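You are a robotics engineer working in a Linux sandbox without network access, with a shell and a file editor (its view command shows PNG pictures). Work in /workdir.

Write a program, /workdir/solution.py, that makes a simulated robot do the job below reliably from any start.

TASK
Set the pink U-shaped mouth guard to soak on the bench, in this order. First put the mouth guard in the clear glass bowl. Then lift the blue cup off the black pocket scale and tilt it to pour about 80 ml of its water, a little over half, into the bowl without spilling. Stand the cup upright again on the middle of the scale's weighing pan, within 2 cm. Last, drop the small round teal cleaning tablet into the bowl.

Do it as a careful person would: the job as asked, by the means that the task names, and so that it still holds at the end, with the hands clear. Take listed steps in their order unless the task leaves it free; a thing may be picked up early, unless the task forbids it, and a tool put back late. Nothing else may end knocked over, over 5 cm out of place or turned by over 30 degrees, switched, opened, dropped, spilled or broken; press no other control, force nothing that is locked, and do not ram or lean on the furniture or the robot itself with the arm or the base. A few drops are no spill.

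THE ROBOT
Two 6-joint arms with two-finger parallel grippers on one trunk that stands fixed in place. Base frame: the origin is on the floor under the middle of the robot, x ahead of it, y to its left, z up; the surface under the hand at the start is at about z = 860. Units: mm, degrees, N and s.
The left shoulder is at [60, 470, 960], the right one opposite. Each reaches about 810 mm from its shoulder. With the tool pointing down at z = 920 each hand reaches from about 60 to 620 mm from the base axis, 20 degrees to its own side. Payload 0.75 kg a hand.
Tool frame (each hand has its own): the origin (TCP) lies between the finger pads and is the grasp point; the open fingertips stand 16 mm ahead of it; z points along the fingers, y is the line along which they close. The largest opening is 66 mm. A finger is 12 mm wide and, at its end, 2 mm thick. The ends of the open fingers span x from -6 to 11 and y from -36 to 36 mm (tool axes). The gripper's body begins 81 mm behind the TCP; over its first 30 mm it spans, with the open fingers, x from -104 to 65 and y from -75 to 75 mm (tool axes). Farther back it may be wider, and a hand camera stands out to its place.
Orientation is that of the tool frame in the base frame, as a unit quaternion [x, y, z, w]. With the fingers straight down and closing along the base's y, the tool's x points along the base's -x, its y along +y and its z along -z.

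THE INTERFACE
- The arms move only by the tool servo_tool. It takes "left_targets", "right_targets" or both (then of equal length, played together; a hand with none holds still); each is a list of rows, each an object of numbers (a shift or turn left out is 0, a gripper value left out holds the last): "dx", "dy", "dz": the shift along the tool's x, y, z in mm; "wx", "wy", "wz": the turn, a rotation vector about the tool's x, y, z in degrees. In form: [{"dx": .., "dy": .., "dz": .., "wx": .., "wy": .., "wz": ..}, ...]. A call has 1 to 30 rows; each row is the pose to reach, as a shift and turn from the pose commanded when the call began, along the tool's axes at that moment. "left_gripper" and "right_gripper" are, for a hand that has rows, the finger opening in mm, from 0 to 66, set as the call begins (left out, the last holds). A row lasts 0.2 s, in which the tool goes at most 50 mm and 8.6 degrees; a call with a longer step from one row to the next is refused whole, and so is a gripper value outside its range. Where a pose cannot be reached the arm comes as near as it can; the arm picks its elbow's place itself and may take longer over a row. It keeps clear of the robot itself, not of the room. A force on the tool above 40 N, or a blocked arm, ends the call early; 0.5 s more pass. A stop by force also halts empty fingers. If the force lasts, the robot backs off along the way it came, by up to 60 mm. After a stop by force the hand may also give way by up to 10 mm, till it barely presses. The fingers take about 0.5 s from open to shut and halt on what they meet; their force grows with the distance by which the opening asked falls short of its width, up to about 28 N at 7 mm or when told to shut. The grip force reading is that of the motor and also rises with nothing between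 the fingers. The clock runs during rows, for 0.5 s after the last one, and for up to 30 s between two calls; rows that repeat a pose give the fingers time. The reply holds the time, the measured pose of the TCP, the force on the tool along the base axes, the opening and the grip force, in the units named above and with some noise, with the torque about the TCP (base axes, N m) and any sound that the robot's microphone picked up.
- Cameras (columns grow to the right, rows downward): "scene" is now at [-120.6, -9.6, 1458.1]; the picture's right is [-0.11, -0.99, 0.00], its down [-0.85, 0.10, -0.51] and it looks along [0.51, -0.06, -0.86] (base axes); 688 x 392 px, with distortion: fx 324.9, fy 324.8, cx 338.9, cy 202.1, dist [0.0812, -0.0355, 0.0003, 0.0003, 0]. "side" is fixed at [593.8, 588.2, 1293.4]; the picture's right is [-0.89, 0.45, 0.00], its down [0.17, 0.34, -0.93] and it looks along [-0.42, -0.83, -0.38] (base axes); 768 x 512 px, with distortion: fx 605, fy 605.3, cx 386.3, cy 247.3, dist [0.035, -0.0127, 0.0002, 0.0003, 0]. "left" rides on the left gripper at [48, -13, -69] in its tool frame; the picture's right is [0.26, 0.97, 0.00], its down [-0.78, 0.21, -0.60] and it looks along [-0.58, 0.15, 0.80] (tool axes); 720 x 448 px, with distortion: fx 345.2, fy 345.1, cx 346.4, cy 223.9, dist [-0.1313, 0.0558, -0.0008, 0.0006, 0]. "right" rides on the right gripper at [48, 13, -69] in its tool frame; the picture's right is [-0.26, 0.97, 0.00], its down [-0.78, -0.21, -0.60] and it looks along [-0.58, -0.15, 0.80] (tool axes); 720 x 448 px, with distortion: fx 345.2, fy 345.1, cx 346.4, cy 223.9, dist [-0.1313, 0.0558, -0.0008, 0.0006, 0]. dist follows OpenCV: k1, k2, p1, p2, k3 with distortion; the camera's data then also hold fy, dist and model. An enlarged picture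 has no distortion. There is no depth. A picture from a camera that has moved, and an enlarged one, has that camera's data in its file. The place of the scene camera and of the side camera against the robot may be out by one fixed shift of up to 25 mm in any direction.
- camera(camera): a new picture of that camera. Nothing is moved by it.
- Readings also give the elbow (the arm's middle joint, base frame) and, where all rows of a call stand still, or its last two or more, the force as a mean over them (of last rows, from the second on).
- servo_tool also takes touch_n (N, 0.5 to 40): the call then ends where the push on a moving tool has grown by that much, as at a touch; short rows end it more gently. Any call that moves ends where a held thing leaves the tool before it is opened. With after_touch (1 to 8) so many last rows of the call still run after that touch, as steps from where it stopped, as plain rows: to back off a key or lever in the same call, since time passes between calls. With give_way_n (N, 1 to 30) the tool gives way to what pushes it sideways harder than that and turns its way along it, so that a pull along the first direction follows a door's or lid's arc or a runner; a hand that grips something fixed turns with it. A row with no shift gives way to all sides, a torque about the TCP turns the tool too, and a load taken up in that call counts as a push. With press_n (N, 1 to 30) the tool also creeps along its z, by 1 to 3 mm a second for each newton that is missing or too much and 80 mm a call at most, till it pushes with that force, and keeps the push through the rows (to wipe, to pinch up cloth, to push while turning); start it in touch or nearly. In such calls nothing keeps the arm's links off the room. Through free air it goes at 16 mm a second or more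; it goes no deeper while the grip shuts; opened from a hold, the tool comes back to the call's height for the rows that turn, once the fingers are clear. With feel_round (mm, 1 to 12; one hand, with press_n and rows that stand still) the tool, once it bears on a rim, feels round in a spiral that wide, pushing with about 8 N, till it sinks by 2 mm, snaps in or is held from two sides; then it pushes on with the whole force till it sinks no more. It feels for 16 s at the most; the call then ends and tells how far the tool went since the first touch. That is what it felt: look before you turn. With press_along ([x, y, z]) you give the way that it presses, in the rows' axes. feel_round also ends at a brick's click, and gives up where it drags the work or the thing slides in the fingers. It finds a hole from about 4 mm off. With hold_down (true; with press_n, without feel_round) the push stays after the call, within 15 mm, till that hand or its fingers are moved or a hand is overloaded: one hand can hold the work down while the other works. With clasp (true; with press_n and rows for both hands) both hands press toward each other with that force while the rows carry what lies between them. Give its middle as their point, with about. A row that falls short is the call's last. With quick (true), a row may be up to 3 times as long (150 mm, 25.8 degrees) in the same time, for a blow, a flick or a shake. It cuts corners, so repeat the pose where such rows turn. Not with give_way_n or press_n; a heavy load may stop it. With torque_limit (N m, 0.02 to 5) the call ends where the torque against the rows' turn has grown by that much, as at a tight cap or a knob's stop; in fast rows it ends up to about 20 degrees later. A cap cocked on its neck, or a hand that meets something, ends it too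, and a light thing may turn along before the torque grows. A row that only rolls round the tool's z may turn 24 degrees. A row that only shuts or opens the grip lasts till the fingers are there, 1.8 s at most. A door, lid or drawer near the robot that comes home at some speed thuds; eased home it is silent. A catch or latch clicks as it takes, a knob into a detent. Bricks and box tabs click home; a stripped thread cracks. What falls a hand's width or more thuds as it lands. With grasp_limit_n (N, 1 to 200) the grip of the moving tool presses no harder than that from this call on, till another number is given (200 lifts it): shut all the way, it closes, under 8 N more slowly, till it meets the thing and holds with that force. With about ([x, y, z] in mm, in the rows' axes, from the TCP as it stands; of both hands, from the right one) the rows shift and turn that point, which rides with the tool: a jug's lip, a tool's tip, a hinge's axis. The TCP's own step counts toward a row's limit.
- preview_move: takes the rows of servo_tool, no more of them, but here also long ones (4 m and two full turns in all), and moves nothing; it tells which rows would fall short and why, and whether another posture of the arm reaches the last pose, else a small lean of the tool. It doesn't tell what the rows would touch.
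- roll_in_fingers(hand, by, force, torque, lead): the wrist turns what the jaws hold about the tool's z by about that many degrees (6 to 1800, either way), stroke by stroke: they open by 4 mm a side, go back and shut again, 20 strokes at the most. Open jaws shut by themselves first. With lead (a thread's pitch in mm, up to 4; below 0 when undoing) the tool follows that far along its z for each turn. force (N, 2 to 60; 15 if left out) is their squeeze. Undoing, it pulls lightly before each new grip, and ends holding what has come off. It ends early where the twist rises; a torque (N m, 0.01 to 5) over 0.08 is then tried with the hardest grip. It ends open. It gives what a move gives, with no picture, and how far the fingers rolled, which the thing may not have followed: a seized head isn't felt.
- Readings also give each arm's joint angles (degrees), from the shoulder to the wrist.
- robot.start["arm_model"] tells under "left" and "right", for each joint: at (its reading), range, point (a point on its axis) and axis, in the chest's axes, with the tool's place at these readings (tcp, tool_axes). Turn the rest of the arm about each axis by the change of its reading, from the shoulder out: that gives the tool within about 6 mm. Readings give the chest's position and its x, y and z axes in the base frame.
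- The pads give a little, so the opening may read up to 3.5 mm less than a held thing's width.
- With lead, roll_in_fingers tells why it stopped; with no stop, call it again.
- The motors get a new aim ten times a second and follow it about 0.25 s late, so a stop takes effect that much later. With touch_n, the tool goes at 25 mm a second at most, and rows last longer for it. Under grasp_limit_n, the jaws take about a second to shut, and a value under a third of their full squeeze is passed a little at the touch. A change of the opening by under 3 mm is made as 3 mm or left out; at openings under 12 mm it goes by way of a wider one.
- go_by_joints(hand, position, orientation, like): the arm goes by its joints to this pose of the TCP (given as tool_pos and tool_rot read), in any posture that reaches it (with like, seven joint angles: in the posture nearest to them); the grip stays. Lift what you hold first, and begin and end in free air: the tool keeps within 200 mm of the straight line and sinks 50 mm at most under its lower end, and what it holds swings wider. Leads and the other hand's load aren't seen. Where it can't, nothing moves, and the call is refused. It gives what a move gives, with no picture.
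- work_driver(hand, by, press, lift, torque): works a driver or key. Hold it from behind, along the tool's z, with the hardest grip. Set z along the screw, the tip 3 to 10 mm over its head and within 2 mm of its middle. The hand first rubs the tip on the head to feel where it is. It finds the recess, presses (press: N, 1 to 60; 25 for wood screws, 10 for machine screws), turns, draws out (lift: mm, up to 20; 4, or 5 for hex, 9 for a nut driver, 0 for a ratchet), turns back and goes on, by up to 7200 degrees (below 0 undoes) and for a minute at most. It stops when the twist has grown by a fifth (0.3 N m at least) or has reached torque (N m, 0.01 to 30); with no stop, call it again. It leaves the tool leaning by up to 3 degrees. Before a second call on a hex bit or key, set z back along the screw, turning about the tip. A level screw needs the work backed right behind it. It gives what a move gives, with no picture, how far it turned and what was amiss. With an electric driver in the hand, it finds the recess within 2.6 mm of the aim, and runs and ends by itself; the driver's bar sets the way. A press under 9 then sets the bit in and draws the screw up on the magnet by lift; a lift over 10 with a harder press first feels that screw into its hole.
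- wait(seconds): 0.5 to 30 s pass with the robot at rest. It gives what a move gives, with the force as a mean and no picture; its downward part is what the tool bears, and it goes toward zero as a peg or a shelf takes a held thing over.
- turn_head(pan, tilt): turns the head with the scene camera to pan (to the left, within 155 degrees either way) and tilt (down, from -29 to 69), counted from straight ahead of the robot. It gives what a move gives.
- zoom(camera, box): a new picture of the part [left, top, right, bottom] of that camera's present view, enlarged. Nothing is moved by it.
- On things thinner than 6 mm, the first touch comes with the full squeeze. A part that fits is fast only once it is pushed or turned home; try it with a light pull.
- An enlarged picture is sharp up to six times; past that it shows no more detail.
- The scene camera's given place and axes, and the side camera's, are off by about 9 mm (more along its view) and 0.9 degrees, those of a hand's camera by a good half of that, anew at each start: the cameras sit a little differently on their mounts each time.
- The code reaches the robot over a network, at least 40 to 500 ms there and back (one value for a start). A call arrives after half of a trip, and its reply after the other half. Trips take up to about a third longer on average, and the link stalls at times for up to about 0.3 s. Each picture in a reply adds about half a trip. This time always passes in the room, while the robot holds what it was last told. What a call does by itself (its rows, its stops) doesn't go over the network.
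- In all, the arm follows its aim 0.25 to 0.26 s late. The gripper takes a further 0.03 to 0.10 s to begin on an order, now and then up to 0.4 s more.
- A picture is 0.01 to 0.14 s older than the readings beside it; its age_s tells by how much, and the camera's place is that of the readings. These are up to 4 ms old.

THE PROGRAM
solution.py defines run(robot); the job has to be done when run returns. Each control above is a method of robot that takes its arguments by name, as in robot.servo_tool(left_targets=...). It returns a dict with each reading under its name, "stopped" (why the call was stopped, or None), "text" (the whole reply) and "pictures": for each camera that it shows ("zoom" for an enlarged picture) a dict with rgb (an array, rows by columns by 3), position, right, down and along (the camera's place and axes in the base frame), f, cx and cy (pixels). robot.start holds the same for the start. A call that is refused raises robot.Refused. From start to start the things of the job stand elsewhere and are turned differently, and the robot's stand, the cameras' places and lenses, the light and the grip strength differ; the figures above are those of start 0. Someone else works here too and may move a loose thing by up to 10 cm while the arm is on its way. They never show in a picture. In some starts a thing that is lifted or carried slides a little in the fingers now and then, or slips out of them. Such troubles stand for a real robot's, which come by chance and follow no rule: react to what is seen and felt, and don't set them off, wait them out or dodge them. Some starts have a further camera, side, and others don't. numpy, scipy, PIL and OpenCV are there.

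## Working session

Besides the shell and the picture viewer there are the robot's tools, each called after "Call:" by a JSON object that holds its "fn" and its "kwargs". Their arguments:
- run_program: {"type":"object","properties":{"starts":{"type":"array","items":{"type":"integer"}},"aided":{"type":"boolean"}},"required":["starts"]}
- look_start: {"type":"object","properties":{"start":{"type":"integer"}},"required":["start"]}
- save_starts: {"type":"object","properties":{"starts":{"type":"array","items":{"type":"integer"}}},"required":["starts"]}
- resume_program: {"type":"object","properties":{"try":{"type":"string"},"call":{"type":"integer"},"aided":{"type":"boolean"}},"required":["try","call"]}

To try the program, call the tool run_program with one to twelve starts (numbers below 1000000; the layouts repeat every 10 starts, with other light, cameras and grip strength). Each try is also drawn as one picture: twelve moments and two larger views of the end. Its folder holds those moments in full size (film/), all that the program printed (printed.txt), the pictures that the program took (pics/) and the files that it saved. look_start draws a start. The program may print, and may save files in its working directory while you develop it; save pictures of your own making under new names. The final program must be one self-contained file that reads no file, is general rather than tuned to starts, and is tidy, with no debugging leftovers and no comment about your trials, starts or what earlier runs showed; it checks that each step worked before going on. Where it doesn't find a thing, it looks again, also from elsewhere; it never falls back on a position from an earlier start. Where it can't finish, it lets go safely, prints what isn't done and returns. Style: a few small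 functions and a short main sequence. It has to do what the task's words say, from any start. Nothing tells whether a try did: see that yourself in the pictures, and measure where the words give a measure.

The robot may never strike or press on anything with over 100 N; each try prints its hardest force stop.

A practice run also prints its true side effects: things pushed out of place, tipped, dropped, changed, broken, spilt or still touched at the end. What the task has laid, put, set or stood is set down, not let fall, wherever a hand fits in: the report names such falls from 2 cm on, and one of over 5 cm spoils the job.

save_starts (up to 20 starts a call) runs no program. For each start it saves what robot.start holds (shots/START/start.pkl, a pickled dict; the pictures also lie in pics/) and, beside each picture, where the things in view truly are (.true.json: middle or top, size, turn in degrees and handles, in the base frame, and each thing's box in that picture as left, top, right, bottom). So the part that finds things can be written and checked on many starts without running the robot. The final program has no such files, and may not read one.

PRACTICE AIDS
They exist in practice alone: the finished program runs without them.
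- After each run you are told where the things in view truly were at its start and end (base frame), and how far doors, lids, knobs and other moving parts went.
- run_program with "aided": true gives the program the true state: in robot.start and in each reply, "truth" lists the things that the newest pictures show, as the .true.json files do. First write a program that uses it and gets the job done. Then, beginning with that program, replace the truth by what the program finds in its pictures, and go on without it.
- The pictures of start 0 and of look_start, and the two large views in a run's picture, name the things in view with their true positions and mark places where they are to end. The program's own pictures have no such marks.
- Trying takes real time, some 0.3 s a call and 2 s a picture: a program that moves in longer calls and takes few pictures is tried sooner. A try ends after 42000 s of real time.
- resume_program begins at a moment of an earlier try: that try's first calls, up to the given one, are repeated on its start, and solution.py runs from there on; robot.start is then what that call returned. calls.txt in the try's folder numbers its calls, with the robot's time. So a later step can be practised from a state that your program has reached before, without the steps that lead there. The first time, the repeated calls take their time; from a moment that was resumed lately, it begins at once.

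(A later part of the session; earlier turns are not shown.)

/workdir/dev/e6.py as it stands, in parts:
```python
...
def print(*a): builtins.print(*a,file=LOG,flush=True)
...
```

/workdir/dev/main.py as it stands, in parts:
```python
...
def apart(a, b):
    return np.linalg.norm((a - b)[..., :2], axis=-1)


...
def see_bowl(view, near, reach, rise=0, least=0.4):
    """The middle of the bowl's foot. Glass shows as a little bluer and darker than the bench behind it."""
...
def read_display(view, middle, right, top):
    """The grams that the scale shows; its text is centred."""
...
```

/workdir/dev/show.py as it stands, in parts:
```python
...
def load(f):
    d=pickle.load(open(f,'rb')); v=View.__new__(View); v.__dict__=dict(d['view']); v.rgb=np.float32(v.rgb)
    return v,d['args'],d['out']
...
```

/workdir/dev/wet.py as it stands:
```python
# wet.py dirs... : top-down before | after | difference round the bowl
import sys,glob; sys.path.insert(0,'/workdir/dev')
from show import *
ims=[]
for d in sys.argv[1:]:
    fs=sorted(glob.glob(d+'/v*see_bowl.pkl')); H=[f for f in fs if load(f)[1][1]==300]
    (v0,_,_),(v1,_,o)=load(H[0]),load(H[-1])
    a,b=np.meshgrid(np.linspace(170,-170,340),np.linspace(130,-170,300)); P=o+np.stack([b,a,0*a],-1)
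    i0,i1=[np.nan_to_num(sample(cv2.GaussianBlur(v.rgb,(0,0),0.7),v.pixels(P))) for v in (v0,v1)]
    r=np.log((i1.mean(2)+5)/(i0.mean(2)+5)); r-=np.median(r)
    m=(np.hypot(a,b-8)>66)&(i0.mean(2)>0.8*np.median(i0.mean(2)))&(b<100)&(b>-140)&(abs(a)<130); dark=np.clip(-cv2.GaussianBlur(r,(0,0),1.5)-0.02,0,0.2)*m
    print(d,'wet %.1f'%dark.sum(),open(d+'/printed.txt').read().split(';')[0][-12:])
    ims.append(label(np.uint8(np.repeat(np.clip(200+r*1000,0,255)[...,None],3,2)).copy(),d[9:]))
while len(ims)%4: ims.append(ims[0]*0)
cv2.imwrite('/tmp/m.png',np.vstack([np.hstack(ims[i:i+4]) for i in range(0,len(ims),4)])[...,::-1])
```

Call:
{"fn": "run_program", "kwargs": {"starts": [200,201,202,203,204,205,206,207,208,209]}}

```text
start 200: the program ran to its end; ended at 194 s after 151 calls; force stops 0; side effects: none; picture: runs/032_start200/film.png
truly, at the start (base frame, mm): mouth guard middle [326.0, -324.0, 865.0], turned 149.0 degrees; glass blending bowl middle [308.0, -86.0, 885.0], turned 104.0 degrees; rinse cup middle [424.0, 125.0, 927.0], turned -95.0 degrees; pocket scale pan top [424.0, 125.0, 879.0], turned -95.0 degrees; cleaning tablet middle [454.0, -318.0, 864.0], turned 163.0 degrees; tare button middle [357.0, 96.0, 879.0], slid to -0.0 (shut 0.0, open 3.0); pocket scale middle [404.0, 126.0, 869.0], turned -95.0 degrees; battery test button middle [541.0, -335.0, 883.0], slid to -0.0 (shut 0.0, open 3.0); lipstick cap middle [589.0, 70.0, 910.0], turned -95.0 degrees; lipstick middle [589.0, 70.0, 893.0], turned -95.0 degrees; battery tester middle [575.0, -315.0, 877.0], turned -95.0 degrees; bronzer compact lid middle [580.0, -30.0, 872.0], turned to -0.0 degrees (shut 0.0, open 120.0); sunday morning lid middle [518.0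, -427.0, 884.0], turned to -0.0 degrees (shut 0.0, open 110.0); bronzer compact middle [580.0, -30.0, 864.0], turned -95.0 degrees; monday morning lid middle [515.0, -453.0, 884.0], turned to -0.0 degrees (shut 0.0, open 110.0); tuesday morning lid middle [513.0, -479.0, 884.0], turned to -0.0 degrees (shut 0.0, open 110.0)
truly, at the end (base frame, mm): mouth guard middle [293.0, -91.0, 876.0], turned 117.0 degrees; glass blending bowl middle [307.0, -87.0, 885.0], turned 104.0 degrees; rinse cup middle [423.0, 122.0, 927.0], turned -95.0 degrees; pocket scale pan top [423.0, 125.0, 879.0], turned -95.0 degrees; cleaning tablet middle [322.0, -86.0, 873.0], turned 111.0 degrees; tuesday morning lid middle [513.0, -479.0, 884.0], turned to -0.0 degrees (shut 0.0, open 110.0); wednesday morning lid middle [511.0, -505.0, 884.0], turned to -0.0 degrees (shut 0.0, open 110.0); monday morning lid middle [515.0, -453.0, 884.0], turned to -0.0 degrees (shut 0.0, open 110.0); thursday morning lid middle [508.0, -532.0, 884.0], turned to -0.0 degrees (shut 0.0, open 110.0); sunday morning lid middle [518.0, -427.0, 884.0], turned to -0.0 degrees (shut 0.0, open 110.0); friday morning lid middle [506.0, -558.0, 884.0], turned to -0.0 degrees (shut 0.0, open 110.0); distilled water bottle cap middle [621.0, 428.0, 1021.0], turned -95.0 degrees; saturday morning lid middle [504.0, -584.0, 884.0], turned to -0.0 degrees (shut 0.0, open 110.0); morning pill organizer middle [513.0, -506.0, 871.0], turned -95.0 degrees; battery test button middle [541.0, -335.0, 883.0], slid to -0.0 (shut 0.0, open 3.0); distilled water bottle middle [621.0, 428.0, 943.0], turned -95.0 degrees
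truly, parts that move: tare button slides from 0 (shut) to 3 (open) mm: -0 at the start, -0 to -0 on the way, -0 at the end; battery test button slides from 0 (shut) to 3 (open) mm: -0 at the start, -0 to -0 on the way, -0 at the end; bronzer compact lid turns from 0 (shut) to 120 (open) degrees: -0 at the start, -0 to -0 on the way, -0 at the end; sunday morning lid turns from 0 (shut) to 110 (open) degrees: -0 at the start, -0 to -0 on the way, -0 at the end; monday morning lid turns from 0 (shut) to 110 (open) degrees: -0 at the start, -0 to -0 on the way, -0 at the end; tuesday morning lid turns from 0 (shut) to 110 (open) degrees: -0 at the start, -0 to -0 on the way, -0 at the end; wednesday morning lid turns from 0 (shut) to 110 (open) degrees: -0 at the start, -0 to -0 on the way, -0 at the end; thursday morning lid turns from 0 (shut) to 110 (open) degrees: -0 at the start, -0 to -0 on the way, -0 at the end
Poured 77 g; the cup stands 3 mm off the middle.
Done.

start 201: the program ran to its end; ended at 192 s after 151 calls; force stops 0; side effects: none; picture: runs/032_start201/film.png
truly, at the start (base frame, mm): mouth guard middle [395.0, -142.0, 865.0], turned 158.0 degrees; glass blending bowl middle [491.0, 72.0, 885.0], turned 76.0 degrees; rinse cup middle [478.0, 217.0, 927.0], turned -94.0 degrees; pocket scale pan top [478.0, 217.0, 879.0], turned -94.0 degrees; cleaning tablet middle [492.0, -259.0, 864.0], turned 76.0 degrees; tare button middle [412.0, 187.0, 879.0], slid to -0.0 (shut 0.0, open 3.0); pocket scale middle [458.0, 218.0, 869.0], turned -94.0 degrees; lipstick cap middle [645.0, 165.0, 910.0], turned -94.0 degrees; battery test button middle [605.0, -240.0, 883.0], slid to -0.0 (shut 0.0, open 3.0); bronzer compact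 lid middle [638.0, 66.0, 872.0], turned to -0.0 degrees (shut 0.0, open 120.0); lipstick middle [645.0, 165.0, 893.0], turned -94.0 degrees
truly, at the end (base frame, mm): mouth guard middle [491.0, 59.0, 877.0], turned -154.0 degrees; glass blending bowl middle [491.0, 72.0, 885.0], turned 76.0 degrees; rinse cup middle [478.0, 218.0, 927.0], turned -93.0 degrees; pocket scale pan top [478.0, 217.0, 879.0], turned -94.0 degrees; cleaning tablet middle [506.0, 90.0, 869.0], turned 7.0 degrees; saturday morning lid middle [572.0, -490.0, 884.0], turned to -0.0 degrees (shut 0.0, open 110.0); friday morning lid middle [574.0, -464.0, 884.0], turned to -0.0 degrees (shut 0.0, open 110.0); thursday morning lid middle [576.0, -438.0, 884.0], turned to -0.0 degrees (shut 0.0, open 110.0); wednesday morning lid middle [577.0, -411.0, 884.0], turned to -0.0 degrees (shut 0.0, open 110.0); distilled water bottle cap middle [670.0, 524.0, 1021.0], turned -94.0 degrees; tuesday morning lid middle [579.0, -385.0, 884.0], turned to -0.0 degrees (shut 0.0, open 110.0); morning pill organizer middle [580.0, -412.0, 871.0], turned -94.0 degrees; vitamin tablet middle [570.0, -561.0, 867.0], turned -94.0 degrees; monday morning lid middle [581.0, -359.0, 884.0], turned to -0.0 degrees (shut 0.0, open 110.0); tare button middle [412.0, 187.0, 879.0], slid to -0.0 (shut 0.0, open 3.0); pocket scale middle [458.0, 218.0, 869.0], turned -94.0 degrees
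truly, parts that move: tare button slides from 0 (shut) to 3 (open) mm: -0 at the start, -0 to -0 on the way, -0 at the end; battery test button slides from 0 (shut) to 3 (open) mm: -0 at the start, -0 to -0 on the way, -0 at the end; bronzer compact lid turns from 0 (shut) to 120 (open) degrees: -0 at the start, -0 to -0 on the way, -0 at the end; saturday morning lid turns from 0 (shut) to 110 (open) degrees: -0 at the start, -0 to -0 on the way, -0 at the end; friday morning lid turns from 0 (shut) to 110 (open) degrees: -0 at the start, -0 to -0 on the way, -0 at the end; thursday morning lid turns from 0 (shut) to 110 (open) degrees: -0 at the start, -0 to -0 on the way, -0 at the end; wednesday morning lid turns from 0 (shut) to 110 (open) degrees: -0 at the start, -0 to -0 on the way, -0 at the end; tuesday morning lid turns from 0 (shut) to 110 (open) degrees: -0 at the start, -0 to -0 on the way, -0 at the end
Poured 80 g; the cup stands 1 mm off the middle.
Done.

start 202: the program ran to its end; ended at 174 s after 151 calls; force stops 0; side effects: none; picture: runs/032_start202/film.png
truly, at the start (base frame, mm): mouth guard middle [246.0, -172.0, 865.0], turned -150.0 degrees; glass blending bowl middle [393.0, -142.0, 885.0], turned 46.0 degrees; rinse cup middle [376.0, 159.0, 927.0], turned -90.0 degrees; pocket scale pan top [376.0, 159.0, 879.0], turned -90.0 degrees; cleaning tablet middle [316.0, -249.0, 864.0], turned -151.0 degrees; tare button middle [312.0, 125.0, 879.0], slid to -0.0 (shut 0.0, open 3.0); pocket scale middle [356.0, 159.0, 869.0], turned -90.0 degrees; lipstick cap middle [546.0, 117.0, 910.0], turned -90.0 degrees; battery test button middle [531.0, -289.0, 883.0], slid to -0.0 (shut 0.0, open 3.0); lipstick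 middle [546.0, 117.0, 893.0], turned -90.0 degrees; sunday morning lid middle [515.0, -383.0, 884.0], turned to -0.0 degrees (shut 0.0, open 110.0); bronzer compact lid middle [546.0, 17.0, 872.0], turned to -0.0 degrees (shut 0.0, open 120.0); battery tester middle [564.0, -268.0, 877.0], turned -90.0 degrees; bronzer compact middle [546.0, 17.0, 864.0], turned -90.0 degrees; monday morning lid middle [515.0, -409.0, 884.0], turned to -0.0 degrees (shut 0.0, open 110.0); tuesday morning lid middle [515.0, -436.0, 884.0], turned to -0.0 degrees (shut 0.0, open 110.0)
truly, at the end (base frame, mm): mouth guard middle [411.0, -128.0, 874.0], turned 107.0 degrees; glass blending bowl middle [404.0, -144.0, 885.0], turned 37.0 degrees; rinse cup middle [376.0, 157.0, 927.0], turned -91.0 degrees; pocket scale pan top [376.0, 159.0, 879.0], turned -90.0 degrees; cleaning tablet middle [415.0, -152.0, 879.0], turned 126.0 degrees; distilled water bottle cap middle [549.0, 477.0, 1021.0], turned -90.0 degrees; distilled water bottle middle [549.0, 477.0, 943.0], turned -90.0 degrees; wednesday morning lid middle [515.0, -462.0, 884.0], turned to -0.0 degrees (shut 0.0, open 110.0); thursday morning lid middle [515.0, -489.0, 884.0], turned to -0.0 degrees (shut 0.0, open 110.0); tuesday morning lid middle [515.0, -436.0, 884.0], turned to -0.0 degrees (shut 0.0, open 110.0); friday morning lid middle [514.0, -515.0, 884.0], turned to -0.0 degrees (shut 0.0, open 110.0); monday morning lid middle [515.0, -409.0, 884.0], turned to -0.0 degrees (shut 0.0, open 110.0); saturday morning lid middle [514.0, -541.0, 884.0], turned to -0.0 degrees (shut 0.0, open 110.0); sunday morning lid middle [515.0, -383.0, 884.0], turned to -0.0 degrees (shut 0.0, open 110.0); morning pill organizer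 middle [517.0, -462.0, 871.0], turned -90.0 degrees; silver ring middle [520.0, 398.0, 867.0], turned -90.0 degrees
truly, parts that move: tare button slides from 0 (shut) to 3 (open) mm: -0 at the start, -0 to -0 on the way, -0 at the end; battery test button slides from 0 (shut) to 3 (open) mm: -0 at the start, -0 to -0 on the way, -0 at the end; sunday morning lid turns from 0 (shut) to 110 (open) degrees: -0 at the start, -0 to -0 on the way, -0 at the end; bronzer compact lid turns from 0 (shut) to 120 (open) degrees: -0 at the start, -0 to -0 on the way, -0 at the end; monday morning lid turns from 0 (shut) to 110 (open) degrees: -0 at the start, -0 to -0 on the way, -0 at the end; tuesday morning lid turns from 0 (shut) to 110 (open) degrees: -0 at the start, -0 to -0 on the way, -0 at the end; wednesday morning lid turns from 0 (shut) to 110 (open) degrees: -0 at the start, -0 to -0 on the way, -0 at the end; thursday morning lid turns from 0 (shut) to 110 (open) degrees: -0 at the start, -0 to -0 on the way, -0 at the end
Poured 84 g; the cup stands 2 mm off the middle.
Done.

start 203: the program ran to its end; ended at 215 s after 151 calls; force stops 0; side effects: none; picture: runs/032_start203/film.png
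truly, at the start (base frame, mm): mouth guard middle [353.0, -203.0, 865.0], turned 67.0 degrees; glass blending bowl middle [356.0, -58.0, 885.0], turned -16.0 degrees; rinse cup middle [373.0, 105.0, 927.0], turned -90.0 degrees; pocket scale pan top [373.0, 105.0, 879.0], turned -90.0 degrees; cleaning tablet middle [325.0, -291.0, 864.0], turned 6.0 degrees; distilled water bottle cap middle [542.0, 426.0, 1021.0], turned -90.0 degrees; distilled water bottle middle [542.0, 426.0, 943.0], turned -90.0 degrees; press-on nail strip middle [532.0, 536.0, 866.0], turned -90.0 degrees; silver ring middle [514.0, 346.0, 867.0], turned -90.0 degrees; nail polish cap middle [552.0, 636.0, 913.0], turned -90.0 degrees; tare button middle [309.0, 71.0, 879.0], slid to -0.0 (shut 0.0, open 3.0); battery test button middle [531.0, -341.0, 883.0], slid to -0.0 (shut 0.0, open 3.0); gold ring middle [544.0, 346.0, 866.0], turned -90.0 degrees; jewelry dish middle [532.0, 306.0, 868.0], turned -90.0 degrees; nail polish bottle middle [552.0, 636.0, 878.0], turned -90.0 degrees; bangle middle [532.0, 284.0, 867.0], turned -90.0 degrees
truly, at the end (base frame, mm): mouth guard middle [397.0, -54.0, 876.0], turned 148.0 degrees; glass blending bowl middle [384.0, -50.0, 885.0], turned -11.0 degrees; rinse cup middle [372.0, 103.0, 927.0], turned -100.0 degrees; pocket scale pan top [373.0, 105.0, 879.0], turned -90.0 degrees; cleaning tablet middle [383.0, -62.0, 869.0], turned -60.0 degrees; distilled water bottle cap middle [542.0, 426.0, 1021.0], turned -90.0 degrees; distilled water bottle middle [542.0, 426.0, 943.0], turned -90.0 degrees; monday morning lid middle [516.0, -462.0, 884.0], turned to -0.0 degrees (shut 0.0, open 110.0); tuesday morning lid middle [516.0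, -488.0, 884.0], turned to -0.0 degrees (shut 0.0, open 110.0); sunday morning lid middle [516.0, -435.0, 884.0], turned to -0.0 degrees (shut 0.0, open 110.0); wednesday morning lid middle [516.0, -514.0, 884.0], turned to -0.0 degrees (shut 0.0, open 110.0); thursday morning lid middle [516.0, -541.0, 884.0], turned to -0.0 degrees (shut 0.0, open 110.0); friday morning lid middle [516.0, -567.0, 884.0], turned to -0.0 degrees (shut 0.0, open 110.0); morning pill organizer middle [518.0, -514.0, 871.0], turned -90.0 degrees; saturday morning lid middle [516.0, -594.0, 884.0], turned to -0.0 degrees (shut 0.0, open 110.0); battery test button middle [531.0, -341.0, 883.0], slid to -0.0 (shut 0.0, open 3.0)
truly, parts that move: tare button slides from 0 (shut) to 3 (open) mm: -0 at the start, -0 to -0 on the way, -0 at the end; battery test button slides from 0 (shut) to 3 (open) mm: -0 at the start, -0 to -0 on the way, -0 at the end; monday morning lid turns from 0 (shut) to 110 (open) degrees: -0 at the start, -0 to -0 on the way, -0 at the end; tuesday morning lid turns from 0 (shut) to 110 (open) degrees: -0 at the start, -0 to -0 on the way, -0 at the end; sunday morning lid turns from 0 (shut) to 110 (open) degrees: -0 at the start, -0 to -0 on the way, -0 at the end; wednesday morning lid turns from 0 (shut) to 110 (open) degrees: -0 at the start, -0 to -0 on the way, -0 at the end; thursday morning lid turns from 0 (shut) to 110 (open) degrees: -0 at the start, -0 to -0 on the way, -0 at the end; friday morning lid turns from 0 (shut) to 110 (open) degrees: -0 at the start, -0 to -0 on the way, -0 at the end
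Poured 70 g; the cup stands 4 mm off the middle.
Done.

start 204: the program ran to its end; ended at 193 s after 154 calls; force stops 0; side effects: none; picture: runs/032_start204/film.png
truly, at the start (base frame, mm): mouth guard middle [385.0, -194.0, 865.0], turned -48.0 degrees; glass blending bowl middle [456.0, 90.0, 885.0], turned -173.0 degrees; rinse cup middle [419.0, 290.0, 927.0], turned -92.0 degrees; pocket scale pan top [419.0, 290.0, 879.0], turned -92.0 degrees; cleaning tablet middle [399.0, -87.0, 864.0], turned 52.0 degrees; tare button middle [354.0, 258.0, 879.0], slid to -0.0 (shut 0.0, open 3.0); pocket scale middle [399.0, 290.0, 869.0], turned -92.0 degrees; battery test button middle [558.0, -164.0, 883.0], slid to -0.0 (shut 0.0, open 3.0); lipstick cap middle [587.0, 243.0, 910.0], turned -92.0 degrees; sunday morning lid middle [539.0, -257.0, 884.0], turned to -0.0 degrees (shut 0.0, open 110.0); battery tester middle [591.0, -143.0, 877.0], turned -92.0 degrees; monday morning lid middle [538.0, -283.0, 884.0], turned to -0.0 degrees (shut 0.0, open 110.0); lipstick middle [587.0, 243.0, 893.0], turned -92.0 degrees; bronzer compact lid middle [583.0, 143.0, 872.0], turned to -0.0 degrees (shut 0.0, open 120.0); bronzer compact middle [583.0, 143.0, 864.0], turned -92.0 degrees; tuesday morning lid middle [537.0, -309.0, 884.0], turned to -0.0 degrees (shut 0.0, open 110.0)
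truly, at the end (base frame, mm): mouth guard middle [448.0, 90.0, 877.0], turned -165.0 degrees; glass blending bowl middle [461.0, 94.0, 885.0], turned -170.0 degrees; rinse cup middle [419.0, 285.0, 927.0], turned -88.0 degrees; pocket scale pan top [419.0, 290.0, 879.0], turned -92.0 degrees; cleaning tablet middle [476.0, 112.0, 869.0], turned -28.0 degrees; tare button middle [354.0, 258.0, 879.0], slid to -0.0 (shut 0.0, open 3.0); pocket scale middle [399.0, 290.0, 869.0], turned -92.0 degrees; distilled water bottle cap middle [602.0, 602.0, 1021.0], turned -92.0 degrees; saturday morning lid middle [532.0, -415.0, 884.0], turned to -0.0 degrees (shut 0.0, open 110.0); friday morning lid middle [534.0, -388.0, 884.0], turned to -0.0 degrees (shut 0.0, open 110.0); vitamin tablet middle [533.0, -486.0, 867.0], turned -92.0 degrees; vitamin tablet middle [532.0, -514.0, 867.0], turned -92.0 degrees; thursday morning lid middle [535.0, -362.0, 884.0], turned to -0.0 degrees (shut 0.0, open 110.0); tablet dish middle [546.0, -516.0, 868.0], turned -92.0 degrees; wednesday morning lid middle [536.0, -336.0, 884.0], turned to -0.0 degrees (shut 0.0, open 110.0); calcium tablet middle [561.0, -487.0, 867.0], turned -92.0 degrees
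truly, parts that move: tare button slides from 0 (shut) to 3 (open) mm: -0 at the start, -0 to -0 on the way, -0 at the end; battery test button slides from 0 (shut) to 3 (open) mm: -0 at the start, -0 to -0 on the way, -0 at the end; sunday morning lid turns from 0 (shut) to 110 (open) degrees: -0 at the start, -0 to -0 on the way, -0 at the end; monday morning lid turns from 0 (shut) to 110 (open) degrees: -0 at the start, -0 to -0 on the way, -0 at the end; bronzer compact lid turns from 0 (shut) to 120 (open) degrees: -0 at the start, -0 to -0 on the way, -0 at the end; tuesday morning lid turns from 0 (shut) to 110 (open) degrees: -0 at the start, -0 to -0 on the way, -0 at the end; saturday morning lid turns from 0 (shut) to 110 (open) degrees: -0 at the start, -0 to -0 on the way, -0 at the end; friday morning lid turns from 0 (shut) to 110 (open) degrees: -0 at the start, -0 to -0 on the way, -0 at the end
Poured 77 g; the cup stands 3 mm off the middle.
Done.

start 205: the program ran to its end; ended at 190 s after 151 calls; force stops 0; side effects: none; picture: runs/032_start205/film.png
truly, at the start (base frame, mm): mouth guard middle [341.0, -278.0, 865.0], turned -142.0 degrees; glass blending bowl middle [389.0, -14.0, 885.0], turned -135.0 degrees; rinse cup middle [390.0, 165.0, 927.0], turned -86.0 degrees; pocket scale pan top [390.0, 165.0, 879.0], turned -86.0 degrees; cleaning tablet middle [468.0, -180.0, 864.0], turned -39.0 degrees; tare button middle [329.0, 127.0, 879.0], slid to -0.0 (shut 0.0, open 3.0); pocket scale middle [370.0, 164.0, 869.0], turned -86.0 degrees; lipstick cap middle [563.0, 136.0, 910.0], turned -86.0 degrees; lipstick middle [563.0, 136.0, 893.0], turned -86.0 degrees; bronzer compact lid middle [569.0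, 36.0, 872.0], turned to -0.0 degrees (shut 0.0, open 120.0); bronzer compact middle [569.0, 36.0, 864.0], turned -86.0 degrees; battery test button middle [576.0, -271.0, 883.0], slid to -0.0 (shut 0.0, open 3.0); battery tester middle [606.0, -247.0, 877.0], turned -86.0 degrees; top middle bench drawer middle [435.0, -32.0, 713.0], slid to 0.0 (shut 0.0, open 359.0); battery contact spring middle [634.0, -219.0, 887.0], slid to -0.0 (shut 0.0, open 3.0)
truly, at the end (base frame, mm): mouth guard middle [391.0, -8.0, 876.0], turned 156.0 degrees; glass blending bowl middle [389.0, -14.0, 885.0], turned -135.0 degrees; rinse cup middle [390.0, 164.0, 927.0], turned -87.0 degrees; pocket scale pan top [390.0, 165.0, 879.0], turned -86.0 degrees; cleaning tablet middle [392.0, -15.0, 869.0], turned -114.0 degrees; distilled water bottle cap middle [540.0, 495.0, 1021.0], turned -86.0 degrees; distilled water bottle middle [540.0, 495.0, 943.0], turned -86.0 degrees; silver ring middle [517.0, 414.0, 867.0], turned -86.0 degrees; gold ring middle [547.0, 415.0, 866.0], turned -86.0 degrees; wednesday morning lid middle [571.0, -445.0, 884.0], turned to -0.0 degrees (shut 0.0, open 110.0); thursday morning lid middle [573.0, -471.0, 884.0], turned to -0.0 degrees (shut 0.0, open 110.0); jewelry dish middle [538.0, 375.0, 868.0], turned -86.0 degrees; tuesday morning lid middle [569.0, -418.0, 884.0], turned to -0.0 degrees (shut 0.0, open 110.0); friday morning lid middle [574.0, -497.0, 884.0], turned to -0.0 degrees (shut 0.0, open 110.0); press-on nail strip middle [523.0, 604.0, 866.0], turned -86.0 degrees; monday morning lid middle [568.0, -392.0, 884.0], turned to -0.0 degrees (shut 0.0, open 110.0)
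truly, parts that move: tare button slides from 0 (shut) to 3 (open) mm: -0 at the start, -0 to -0 on the way, -0 at the end; bronzer compact lid turns from 0 (shut) to 120 (open) degrees: -0 at the start, -0 to -0 on the way, -0 at the end; battery test button slides from 0 (shut) to 3 (open) mm: -0 at the start, -0 to -0 on the way, -0 at the end; top middle bench drawer slides from 0 (shut) to 359 (open) mm: 0 at the start, 0 to 0 on the way, 0 at the end; battery contact spring slides from 0 (shut) to 3 (open) mm: -0 at the start, -0 to -0 on the way, -0 at the end; wednesday morning lid turns from 0 (shut) to 110 (open) degrees: -0 at the start, -0 to -0 on the way, -0 at the end; thursday morning lid turns from 0 (shut) to 110 (open) degrees: -0 at the start, -0 to -0 on the way, -0 at the end; tuesday morning lid turns from 0 (shut) to 110 (open) degrees: -0 at the start, -0 to -0 on the way, -0 at the end
Poured 76 g; the cup stands 1 mm off the middle.
Done.

start 206: the program ran to its end; ended at 191 s after 151 calls; force stops 0; side effects: none; picture: runs/032_start206/film.png
truly, at the start (base frame, mm): mouth guard middle [333.0, -308.0, 865.0], turned -123.0 degrees; glass blending bowl middle [375.0, -131.0, 885.0], turned -86.0 degrees; rinse cup middle [440.0, 82.0, 927.0], turned -96.0 degrees; pocket scale pan top [440.0, 82.0, 879.0], turned -96.0 degrees; cleaning tablet middle [478.0, -225.0, 864.0], turned -27.0 degrees; tare button middle [372.0, 55.0, 879.0], slid to -0.0 (shut 0.0, open 3.0); pocket scale middle [420.0, 84.0, 869.0], turned -96.0 degrees; lipstick cap middle [605.0, 25.0, 910.0], turned -96.0 degrees; battery test button middle [552.0, -379.0, 883.0], slid to -0.0 (shut 0.0, open 3.0); lipstick middle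 [605.0, 25.0, 893.0], turned -96.0 degrees; bronzer compact lid middle [595.0, -74.0, 872.0], turned to -0.0 degrees (shut 0.0, open 120.0); battery tester middle [586.0, -360.0, 877.0], turned -96.0 degrees; bronzer compact middle [595.0, -74.0, 864.0], turned -96.0 degrees; sunday morning lid middle [527.0, -470.0, 884.0], turned to -0.0 degrees (shut 0.0, open 110.0); monday morning lid middle [524.0, -496.0, 884.0], turned to -0.0 degrees (shut 0.0, open 110.0); top middle bench drawer middle [452.0, -120.0, 713.0], slid to 0.0 (shut 0.0, open 359.0)
truly, at the end (base frame, mm): mouth guard middle [364.0, -130.0, 878.0], turned 102.0 degrees; glass blending bowl middle [377.0, -133.0, 885.0], turned -87.0 degrees; rinse cup middle [442.0, 78.0, 927.0], turned -96.0 degrees; pocket scale pan top [440.0, 82.0, 879.0], turned -96.0 degrees; cleaning tablet middle [391.0, -141.0, 869.0], turned -102.0 degrees; monday morning lid middle [524.0, -496.0, 884.0], turned to -0.0 degrees (shut 0.0, open 110.0); sunday morning lid middle [527.0, -470.0, 884.0], turned to -0.0 degrees (shut 0.0, open 110.0); tuesday morning lid middle [521.0, -523.0, 884.0], turned to -0.0 degrees (shut 0.0, open 110.0); wednesday morning lid middle [519.0, -549.0, 884.0], turned to -0.0 degrees (shut 0.0, open 110.0); thursday morning lid middle [516.0, -575.0, 884.0], turned to -0.0 degrees (shut 0.0, open 110.0); friday morning lid middle [513.0, -602.0, 884.0], turned to -0.0 degrees (shut 0.0, open 110.0); morning pill organizer middle [521.0, -549.0, 871.0], turned -96.0 degrees; saturday morning lid middle [511.0, -628.0, 884.0], turned to -0.0 degrees (shut 0.0, open 110.0); battery test button middle [552.0, -379.0, 883.0], slid to -0.0 (shut 0.0, open 3.0); distilled water bottle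 cap middle [641.0, 383.0, 1021.0], turned -96.0 degrees; battery tester middle [586.0, -360.0, 877.0], turned -96.0 degrees
truly, parts that move: tare button slides from 0 (shut) to 3 (open) mm: -0 at the start, -0 to -0 on the way, -0 at the end; battery test button slides from 0 (shut) to 3 (open) mm: -0 at the start, -0 to -0 on the way, -0 at the end; bronzer compact lid turns from 0 (shut) to 120 (open) degrees: -0 at the start, -0 to -0 on the way, -0 at the end; sunday morning lid turns from 0 (shut) to 110 (open) degrees: -0 at the start, -0 to -0 on the way, -0 at the end; monday morning lid turns from 0 (shut) to 110 (open) degrees: -0 at the start, -0 to -0 on the way, -0 at the end; top middle bench drawer slides from 0 (shut) to 359 (open) mm: 0 at the start, 0 to 0 on the way, 0 at the end; tuesday morning lid turns from 0 (shut) to 110 (open) degrees: -0 at the start, -0 to -0 on the way, -0 at the end; wednesday morning lid turns from 0 (shut) to 110 (open) degrees: -0 at the start, -0 to -0 on the way, -0 at the end
Poured 85 g; the cup stands 4 mm off the middle.
Done.

start 207: the program ran to its end; ended at 218 s after 151 calls; force stops 0; side effects: none; picture: runs/032_start207/film.png
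truly, at the start (base frame, mm): mouth guard middle [314.0, -203.0, 865.0], turned -169.0 degrees; glass blending bowl middle [450.0, -112.0, 885.0], turned 129.0 degrees; rinse cup middle [420.0, 127.0, 927.0], turned -85.0 degrees; pocket scale pan top [420.0, 127.0, 879.0], turned -85.0 degrees; cleaning tablet middle [425.0, -250.0, 864.0], turned 18.0 degrees; tare button middle [358.0, 88.0, 879.0], slid to -0.0 (shut 0.0, open 3.0); pocket scale middle [400.0, 125.0, 869.0], turned -85.0 degrees; lipstick cap middle [592.0, 101.0, 910.0], turned -85.0 degrees; lipstick middle [592.0, 101.0, 893.0], turned -85.0 degrees; bronzer compact lid middle [600.0, 1.0, 872.0], turned to -0.0 degrees (shut 0.0, open 120.0); bronzer compact middle [600.0, 1.0, 864.0], turned -85.0 degrees; battery test button middle [612.0, -306.0, 883.0], slid to -0.0 (shut 0.0, open 3.0); battery tester middle [643.0, -282.0, 877.0], turned -85.0 degrees; battery contact spring middle [669.0, -253.0, 887.0], slid to -0.0 (shut 0.0, open 3.0); sunday morning lid middle [604.0, -401.0, 884.0], turned to -0.0 degrees (shut 0.0, open 110.0); top middle bench drawer middle [468.0, -70.0, 713.0], slid to 0.0 (shut 0.0, open 359.0)
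truly, at the end (base frame, mm): mouth guard middle [445.0, -108.0, 876.0], turned 159.0 degrees; glass blending bowl middle [449.0, -114.0, 885.0], turned 130.0 degrees; rinse cup middle [422.0, 127.0, 927.0], turned -85.0 degrees; pocket scale pan top [419.0, 127.0, 879.0], turned -85.0 degrees; cleaning tablet middle [445.0, -114.0, 869.0], turned -61.0 degrees; distilled water bottle cap middle [564.0, 459.0, 1021.0], turned -85.0 degrees; distilled water bottle middle [564.0, 459.0, 943.0], turned -85.0 degrees; silver ring middle [542.0, 377.0, 867.0], turned -85.0 degrees; press-on nail strip middle [545.0, 568.0, 866.0], turned -85.0 degrees; gold ring middle [572.0, 380.0, 866.0], turned -85.0 degrees; nail polish cap middle [557.0, 670.0, 913.0], turned -85.0 degrees; jewelry dish middle [563.0, 339.0, 868.0], turned -85.0 degrees; tuesday morning lid middle [609.0, -453.0, 884.0], turned to -0.0 degrees (shut 0.0, open 110.0); monday morning lid middle [606.0, -427.0, 884.0], turned to -0.0 degrees (shut 0.0, open 110.0); wednesday morning lid middle [611.0, -480.0, 884.0], turned to -0.0 degrees (shut 0.0, open 110.0); sunday morning lid middle [604.0, -401.0, 884.0], turned to -0.0 degrees (shut 0.0, open 110.0)
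truly, parts that move: tare button slides from 0 (shut) to 3 (open) mm: -0 at the start, -0 to -0 on the way, -0 at the end; bronzer compact lid turns from 0 (shut) to 120 (open) degrees: -0 at the start, -0 to -0 on the way, -0 at the end; battery test button slides from 0 (shut) to 3 (open) mm: -0 at the start, -0 to -0 on the way, -0 at the end; battery contact spring slides from 0 (shut) to 3 (open) mm: -0 at the start, -0 to -0 on the way, -0 at the end; sunday morning lid turns from 0 (shut) to 110 (open) degrees: -0 at the start, -0 to -0 on the way, -0 at the end; top middle bench drawer slides from 0 (shut) to 359 (open) mm: 0 at the start, 0 to 0 on the way, 0 at the end; tuesday morning lid turns from 0 (shut) to 110 (open) degrees: -0 at the start, -0 to -0 on the way, -0 at the end; monday morning lid turns from 0 (shut) to 110 (open) degrees: -0 at the start, -0 to -0 on the way, -0 at the end
Poured 78 g; the cup stands 0 mm off the middle.
Done.

start 208: the program ran to its end; ended at 235 s after 150 calls; force stops 0; side effects: none; picture: runs/032_start208/film.png
truly, at the start (base frame, mm): mouth guard middle [281.0, -207.0, 865.0], turned 0.0 degrees; glass blending bowl middle [417.0, -36.0, 885.0], turned 127.0 degrees; rinse cup middle [444.0, 135.0, 927.0], turned -96.0 degrees; pocket scale pan top [444.0, 135.0, 879.0], turned -96.0 degrees; cleaning tablet middle [441.0, -192.0, 864.0], turned -107.0 degrees; tare button middle [377.0, 108.0, 879.0], slid to -0.0 (shut 0.0, open 3.0); pocket scale middle [424.0, 137.0, 869.0], turned -96.0 degrees; lipstick cap middle [609.0, 79.0, 910.0], turned -96.0 degrees; lipstick middle [609.0, 79.0, 893.0], turned -96.0 degrees; bronzer compact lid middle [599.0, -21.0, 872.0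], turned to -0.0 degrees (shut 0.0, open 120.0); bronzer compact middle [599.0, -21.0, 864.0], turned -96.0 degrees; battery test button middle [557.0, -325.0, 883.0], slid to -0.0 (shut 0.0, open 3.0)
truly, at the end (base frame, mm): mouth guard middle [415.0, -23.0, 877.0], turned 160.0 degrees; glass blending bowl middle [417.0, -36.0, 885.0], turned 127.0 degrees; rinse cup middle [425.0, 180.0, 927.0], turned -90.0 degrees; pocket scale pan top [422.0, 176.0, 879.0], turned -88.0 degrees; cleaning tablet middle [418.0, -37.0, 869.0], turned 175.0 degrees; wednesday morning lid middle [524.0, -496.0, 884.0], turned to -0.0 degrees (shut 0.0, open 110.0); tuesday morning lid middle [527.0, -470.0, 884.0], turned to -0.0 degrees (shut 0.0, open 110.0); thursday morning lid middle [522.0, -522.0, 884.0], turned to -0.0 degrees (shut 0.0, open 110.0); monday morning lid middle [529.0, -443.0, 884.0], turned to -0.0 degrees (shut 0.0, open 110.0); friday morning lid middle [519.0, -548.0, 884.0], turned to -0.0 degrees (shut 0.0, open 110.0); sunday morning lid middle [532.0, -417.0, 884.0], turned to -0.0 degrees (shut 0.0, open 110.0); saturday morning lid middle [516.0, -575.0, 884.0], turned to -0.0 degrees (shut 0.0, open 110.0); morning pill organizer middle [527.0, -496.0, 871.0], turned -96.0 degrees; distilled water bottle cap middle [645.0, 437.0, 1021.0], turned -96.0 degrees; battery test button middle [557.0, -325.0, 883.0], slid to -0.0 (shut 0.0, open 3.0); distilled water bottle middle [645.0, 437.0, 943.0], turned -96.0 degrees
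truly, parts that move: tare button slides from 0 (shut) to 3 (open) mm: -0 at the start, -0 to -0 on the way, -0 at the end; bronzer compact lid turns from 0 (shut) to 120 (open) degrees: -0 at the start, -0 to -0 on the way, -0 at the end; battery test button slides from 0 (shut) to 3 (open) mm: -0 at the start, -0 to -0 on the way, -0 at the end; wednesday morning lid turns from 0 (shut) to 110 (open) degrees: -0 at the start, -0 to -0 on the way, -0 at the end; tuesday morning lid turns from 0 (shut) to 110 (open) degrees: -0 at the start, -0 to -0 on the way, -0 at the end; thursday morning lid turns from 0 (shut) to 110 (open) degrees: -0 at the start, -0 to -0 on the way, -0 at the end; monday morning lid turns from 0 (shut) to 110 (open) degrees: -0 at the start, -0 to -0 on the way, -0 at the end; friday morning lid turns from 0 (shut) to 110 (open) degrees: -0 at the start, -0 to -0 on the way, -0 at the end
Poured 81 g; the cup stands 5 mm off the middle.
Done.

start 209: the program ran to its end; ended at 195 s after 151 calls; force stops 0; side effects: none; picture: runs/032_start209/film.png
truly, at the start (base frame, mm): mouth guard middle [334.0, -33.0, 865.0], turned 71.0 degrees; glass blending bowl middle [516.0, -42.0, 885.0], turned 119.0 degrees; rinse cup middle [398.0, 219.0, 927.0], turned -85.0 degrees; pocket scale pan top [398.0, 219.0, 879.0], turned -85.0 degrees; cleaning tablet middle [399.0, -224.0, 864.0], turned -132.0 degrees; tare button middle [337.0, 180.0, 879.0], slid to -0.0 (shut 0.0, open 3.0); pocket scale middle [378.0, 217.0, 869.0], turned -85.0 degrees; lipstick cap middle [570.0, 193.0, 910.0], turned -85.0 degrees; lipstick middle [570.0, 193.0, 893.0], turned -85.0 degrees; bronzer compact lid middle [578.0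, 93.0, 872.0], turned to -0.0 degrees (shut 0.0, open 120.0); bronzer compact middle [578.0, 93.0, 864.0], turned -85.0 degrees; battery test button middle [591.0, -214.0, 883.0], slid to -0.0 (shut 0.0, open 3.0); sunday morning lid middle [583.0, -309.0, 884.0], turned to -0.0 degrees (shut 0.0, open 110.0); battery tester middle [621.0, -190.0, 877.0], turned -85.0 degrees; monday morning lid middle [586.0, -335.0, 884.0], turned to -0.0 degrees (shut 0.0, open 110.0)
truly, at the end (base frame, mm): mouth guard middle [502.0, -49.0, 877.0], turned -162.0 degrees; glass blending bowl middle [516.0, -42.0, 885.0], turned 119.0 degrees; rinse cup middle [398.0, 220.0, 927.0], turned -86.0 degrees; pocket scale pan top [398.0, 219.0, 879.0], turned -85.0 degrees; cleaning tablet middle [533.0, -34.0, 874.0], turned 132.0 degrees; distilled water bottle cap middle [541.0, 551.0, 1021.0], turned -85.0 degrees; distilled water bottle middle [541.0, 551.0, 943.0], turned -85.0 degrees; silver ring middle [520.0, 469.0, 867.0], turned -85.0 degrees; jewelry dish middle [541.0, 431.0, 868.0], turned -85.0 degrees; gold ring middle [550.0, 472.0, 866.0], turned -85.0 degrees; bangle middle [543.0, 409.0, 867.0], turned -85.0 degrees; pocket scale middle [378.0, 217.0, 869.0], turned -85.0 degrees; friday morning lid middle [594.0, -440.0, 884.0], turned to -0.0 degrees (shut 0.0, open 110.0); saturday morning lid middle [596.0, -467.0, 884.0], turned to -0.0 degrees (shut 0.0, open 110.0); thursday morning lid middle [592.0, -414.0, 884.0], turned to -0.0 degrees (shut 0.0, open 110.0); tare button middle [337.0, 180.0, 879.0], slid to -0.0 (shut 0.0, open 3.0)
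truly, parts that move: tare button slides from 0 (shut) to 3 (open) mm: -0 at the start, -0 to -0 on the way, -0 at the end; bronzer compact lid turns from 0 (shut) to 120 (open) degrees: -0 at the start, -0 to -0 on the way, -0 at the end; battery test button slides from 0 (shut) to 3 (open) mm: -0 at the start, -0 to -0 on the way, -0 at the end; sunday morning lid turns from 0 (shut) to 110 (open) degrees: -0 at the start, -0 to -0 on the way, -0 at the end; monday morning lid turns from 0 (shut) to 110 (open) degrees: -0 at the start, -0 to -0 on the way, -0 at the end; friday morning lid turns from 0 (shut) to 110 (open) degrees: -0 at the start, -0 to -0 on the way, -0 at the end; saturday morning lid turns from 0 (shut) to 110 (open) degrees: -0 at the start, -0 to -0 on the way, -0 at the end; thursday morning lid turns from 0 (shut) to 110 (open) degrees: -0 at the start, -0 to -0 on the way, -0 at the end
Poured 75 g; the cup stands 1 mm off the middle.
Done.
```

```bash
cd /workdir/runs; cat > ../dev/track.py <<'P'
# where the head saw the bowl and the display, call by call (changes only)
import sys,glob; sys.path.insert(0,'/workdir/dev')
from show import *
for d in sys.argv[1:]:
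    out=[]; last={}
    for f in sorted(glob.glob(d+'/v*see_bowl.pkl')+glob.glob(d+'/v*read_display.pkl')):
        v,a,o=load(f)
        if o is None or v.size[0]==720: continue
        k,p=('bowl',o) if 'bowl' in f else ('scale',a[0]); n=int(f.split('/')[-1][1:4])
        if n>9 and k in last and apart(p,last[k][1])>2: out.append('%s %d>%d %s'%(k,last[k][0],n,np.round((p-last[k][1])[:2])))
        if n>8: last[k]=n,p
    print(d,'; '.join(out))
P
python3 ../dev/track.py 032_*; python3 ../dev/wet.py 032_*
```

```text
032_start200 
032_start201 
032_start202 bowl 83>110 [12. -2.]
032_start203 bowl 80>110 [29.  8.]
032_start204 bowl 10>49 [5. 5.]
032_start205 
032_start206 bowl 83>110 [ 4. -1.]
032_start207 
032_start208 scale 94>106 [-25.  32.]
032_start209 
032_start200 wet 18.8 Poured 77 g
032_start201 wet 61.5 Poured 80 g
032_start202 wet 595.3 Poured 84 g
032_start203 wet 269.0 Poured 70 g
032_start204 wet 276.7 Poured 77 g
032_start205 wet 37.0 Poured 76 g
032_start206 wet 488.7 Poured 85 g
032_start207 wet 178.7 Poured 78 g
032_start208 wet 10.5 Poured 81 g
032_start209 wet 225.5 Poured 75 g
```

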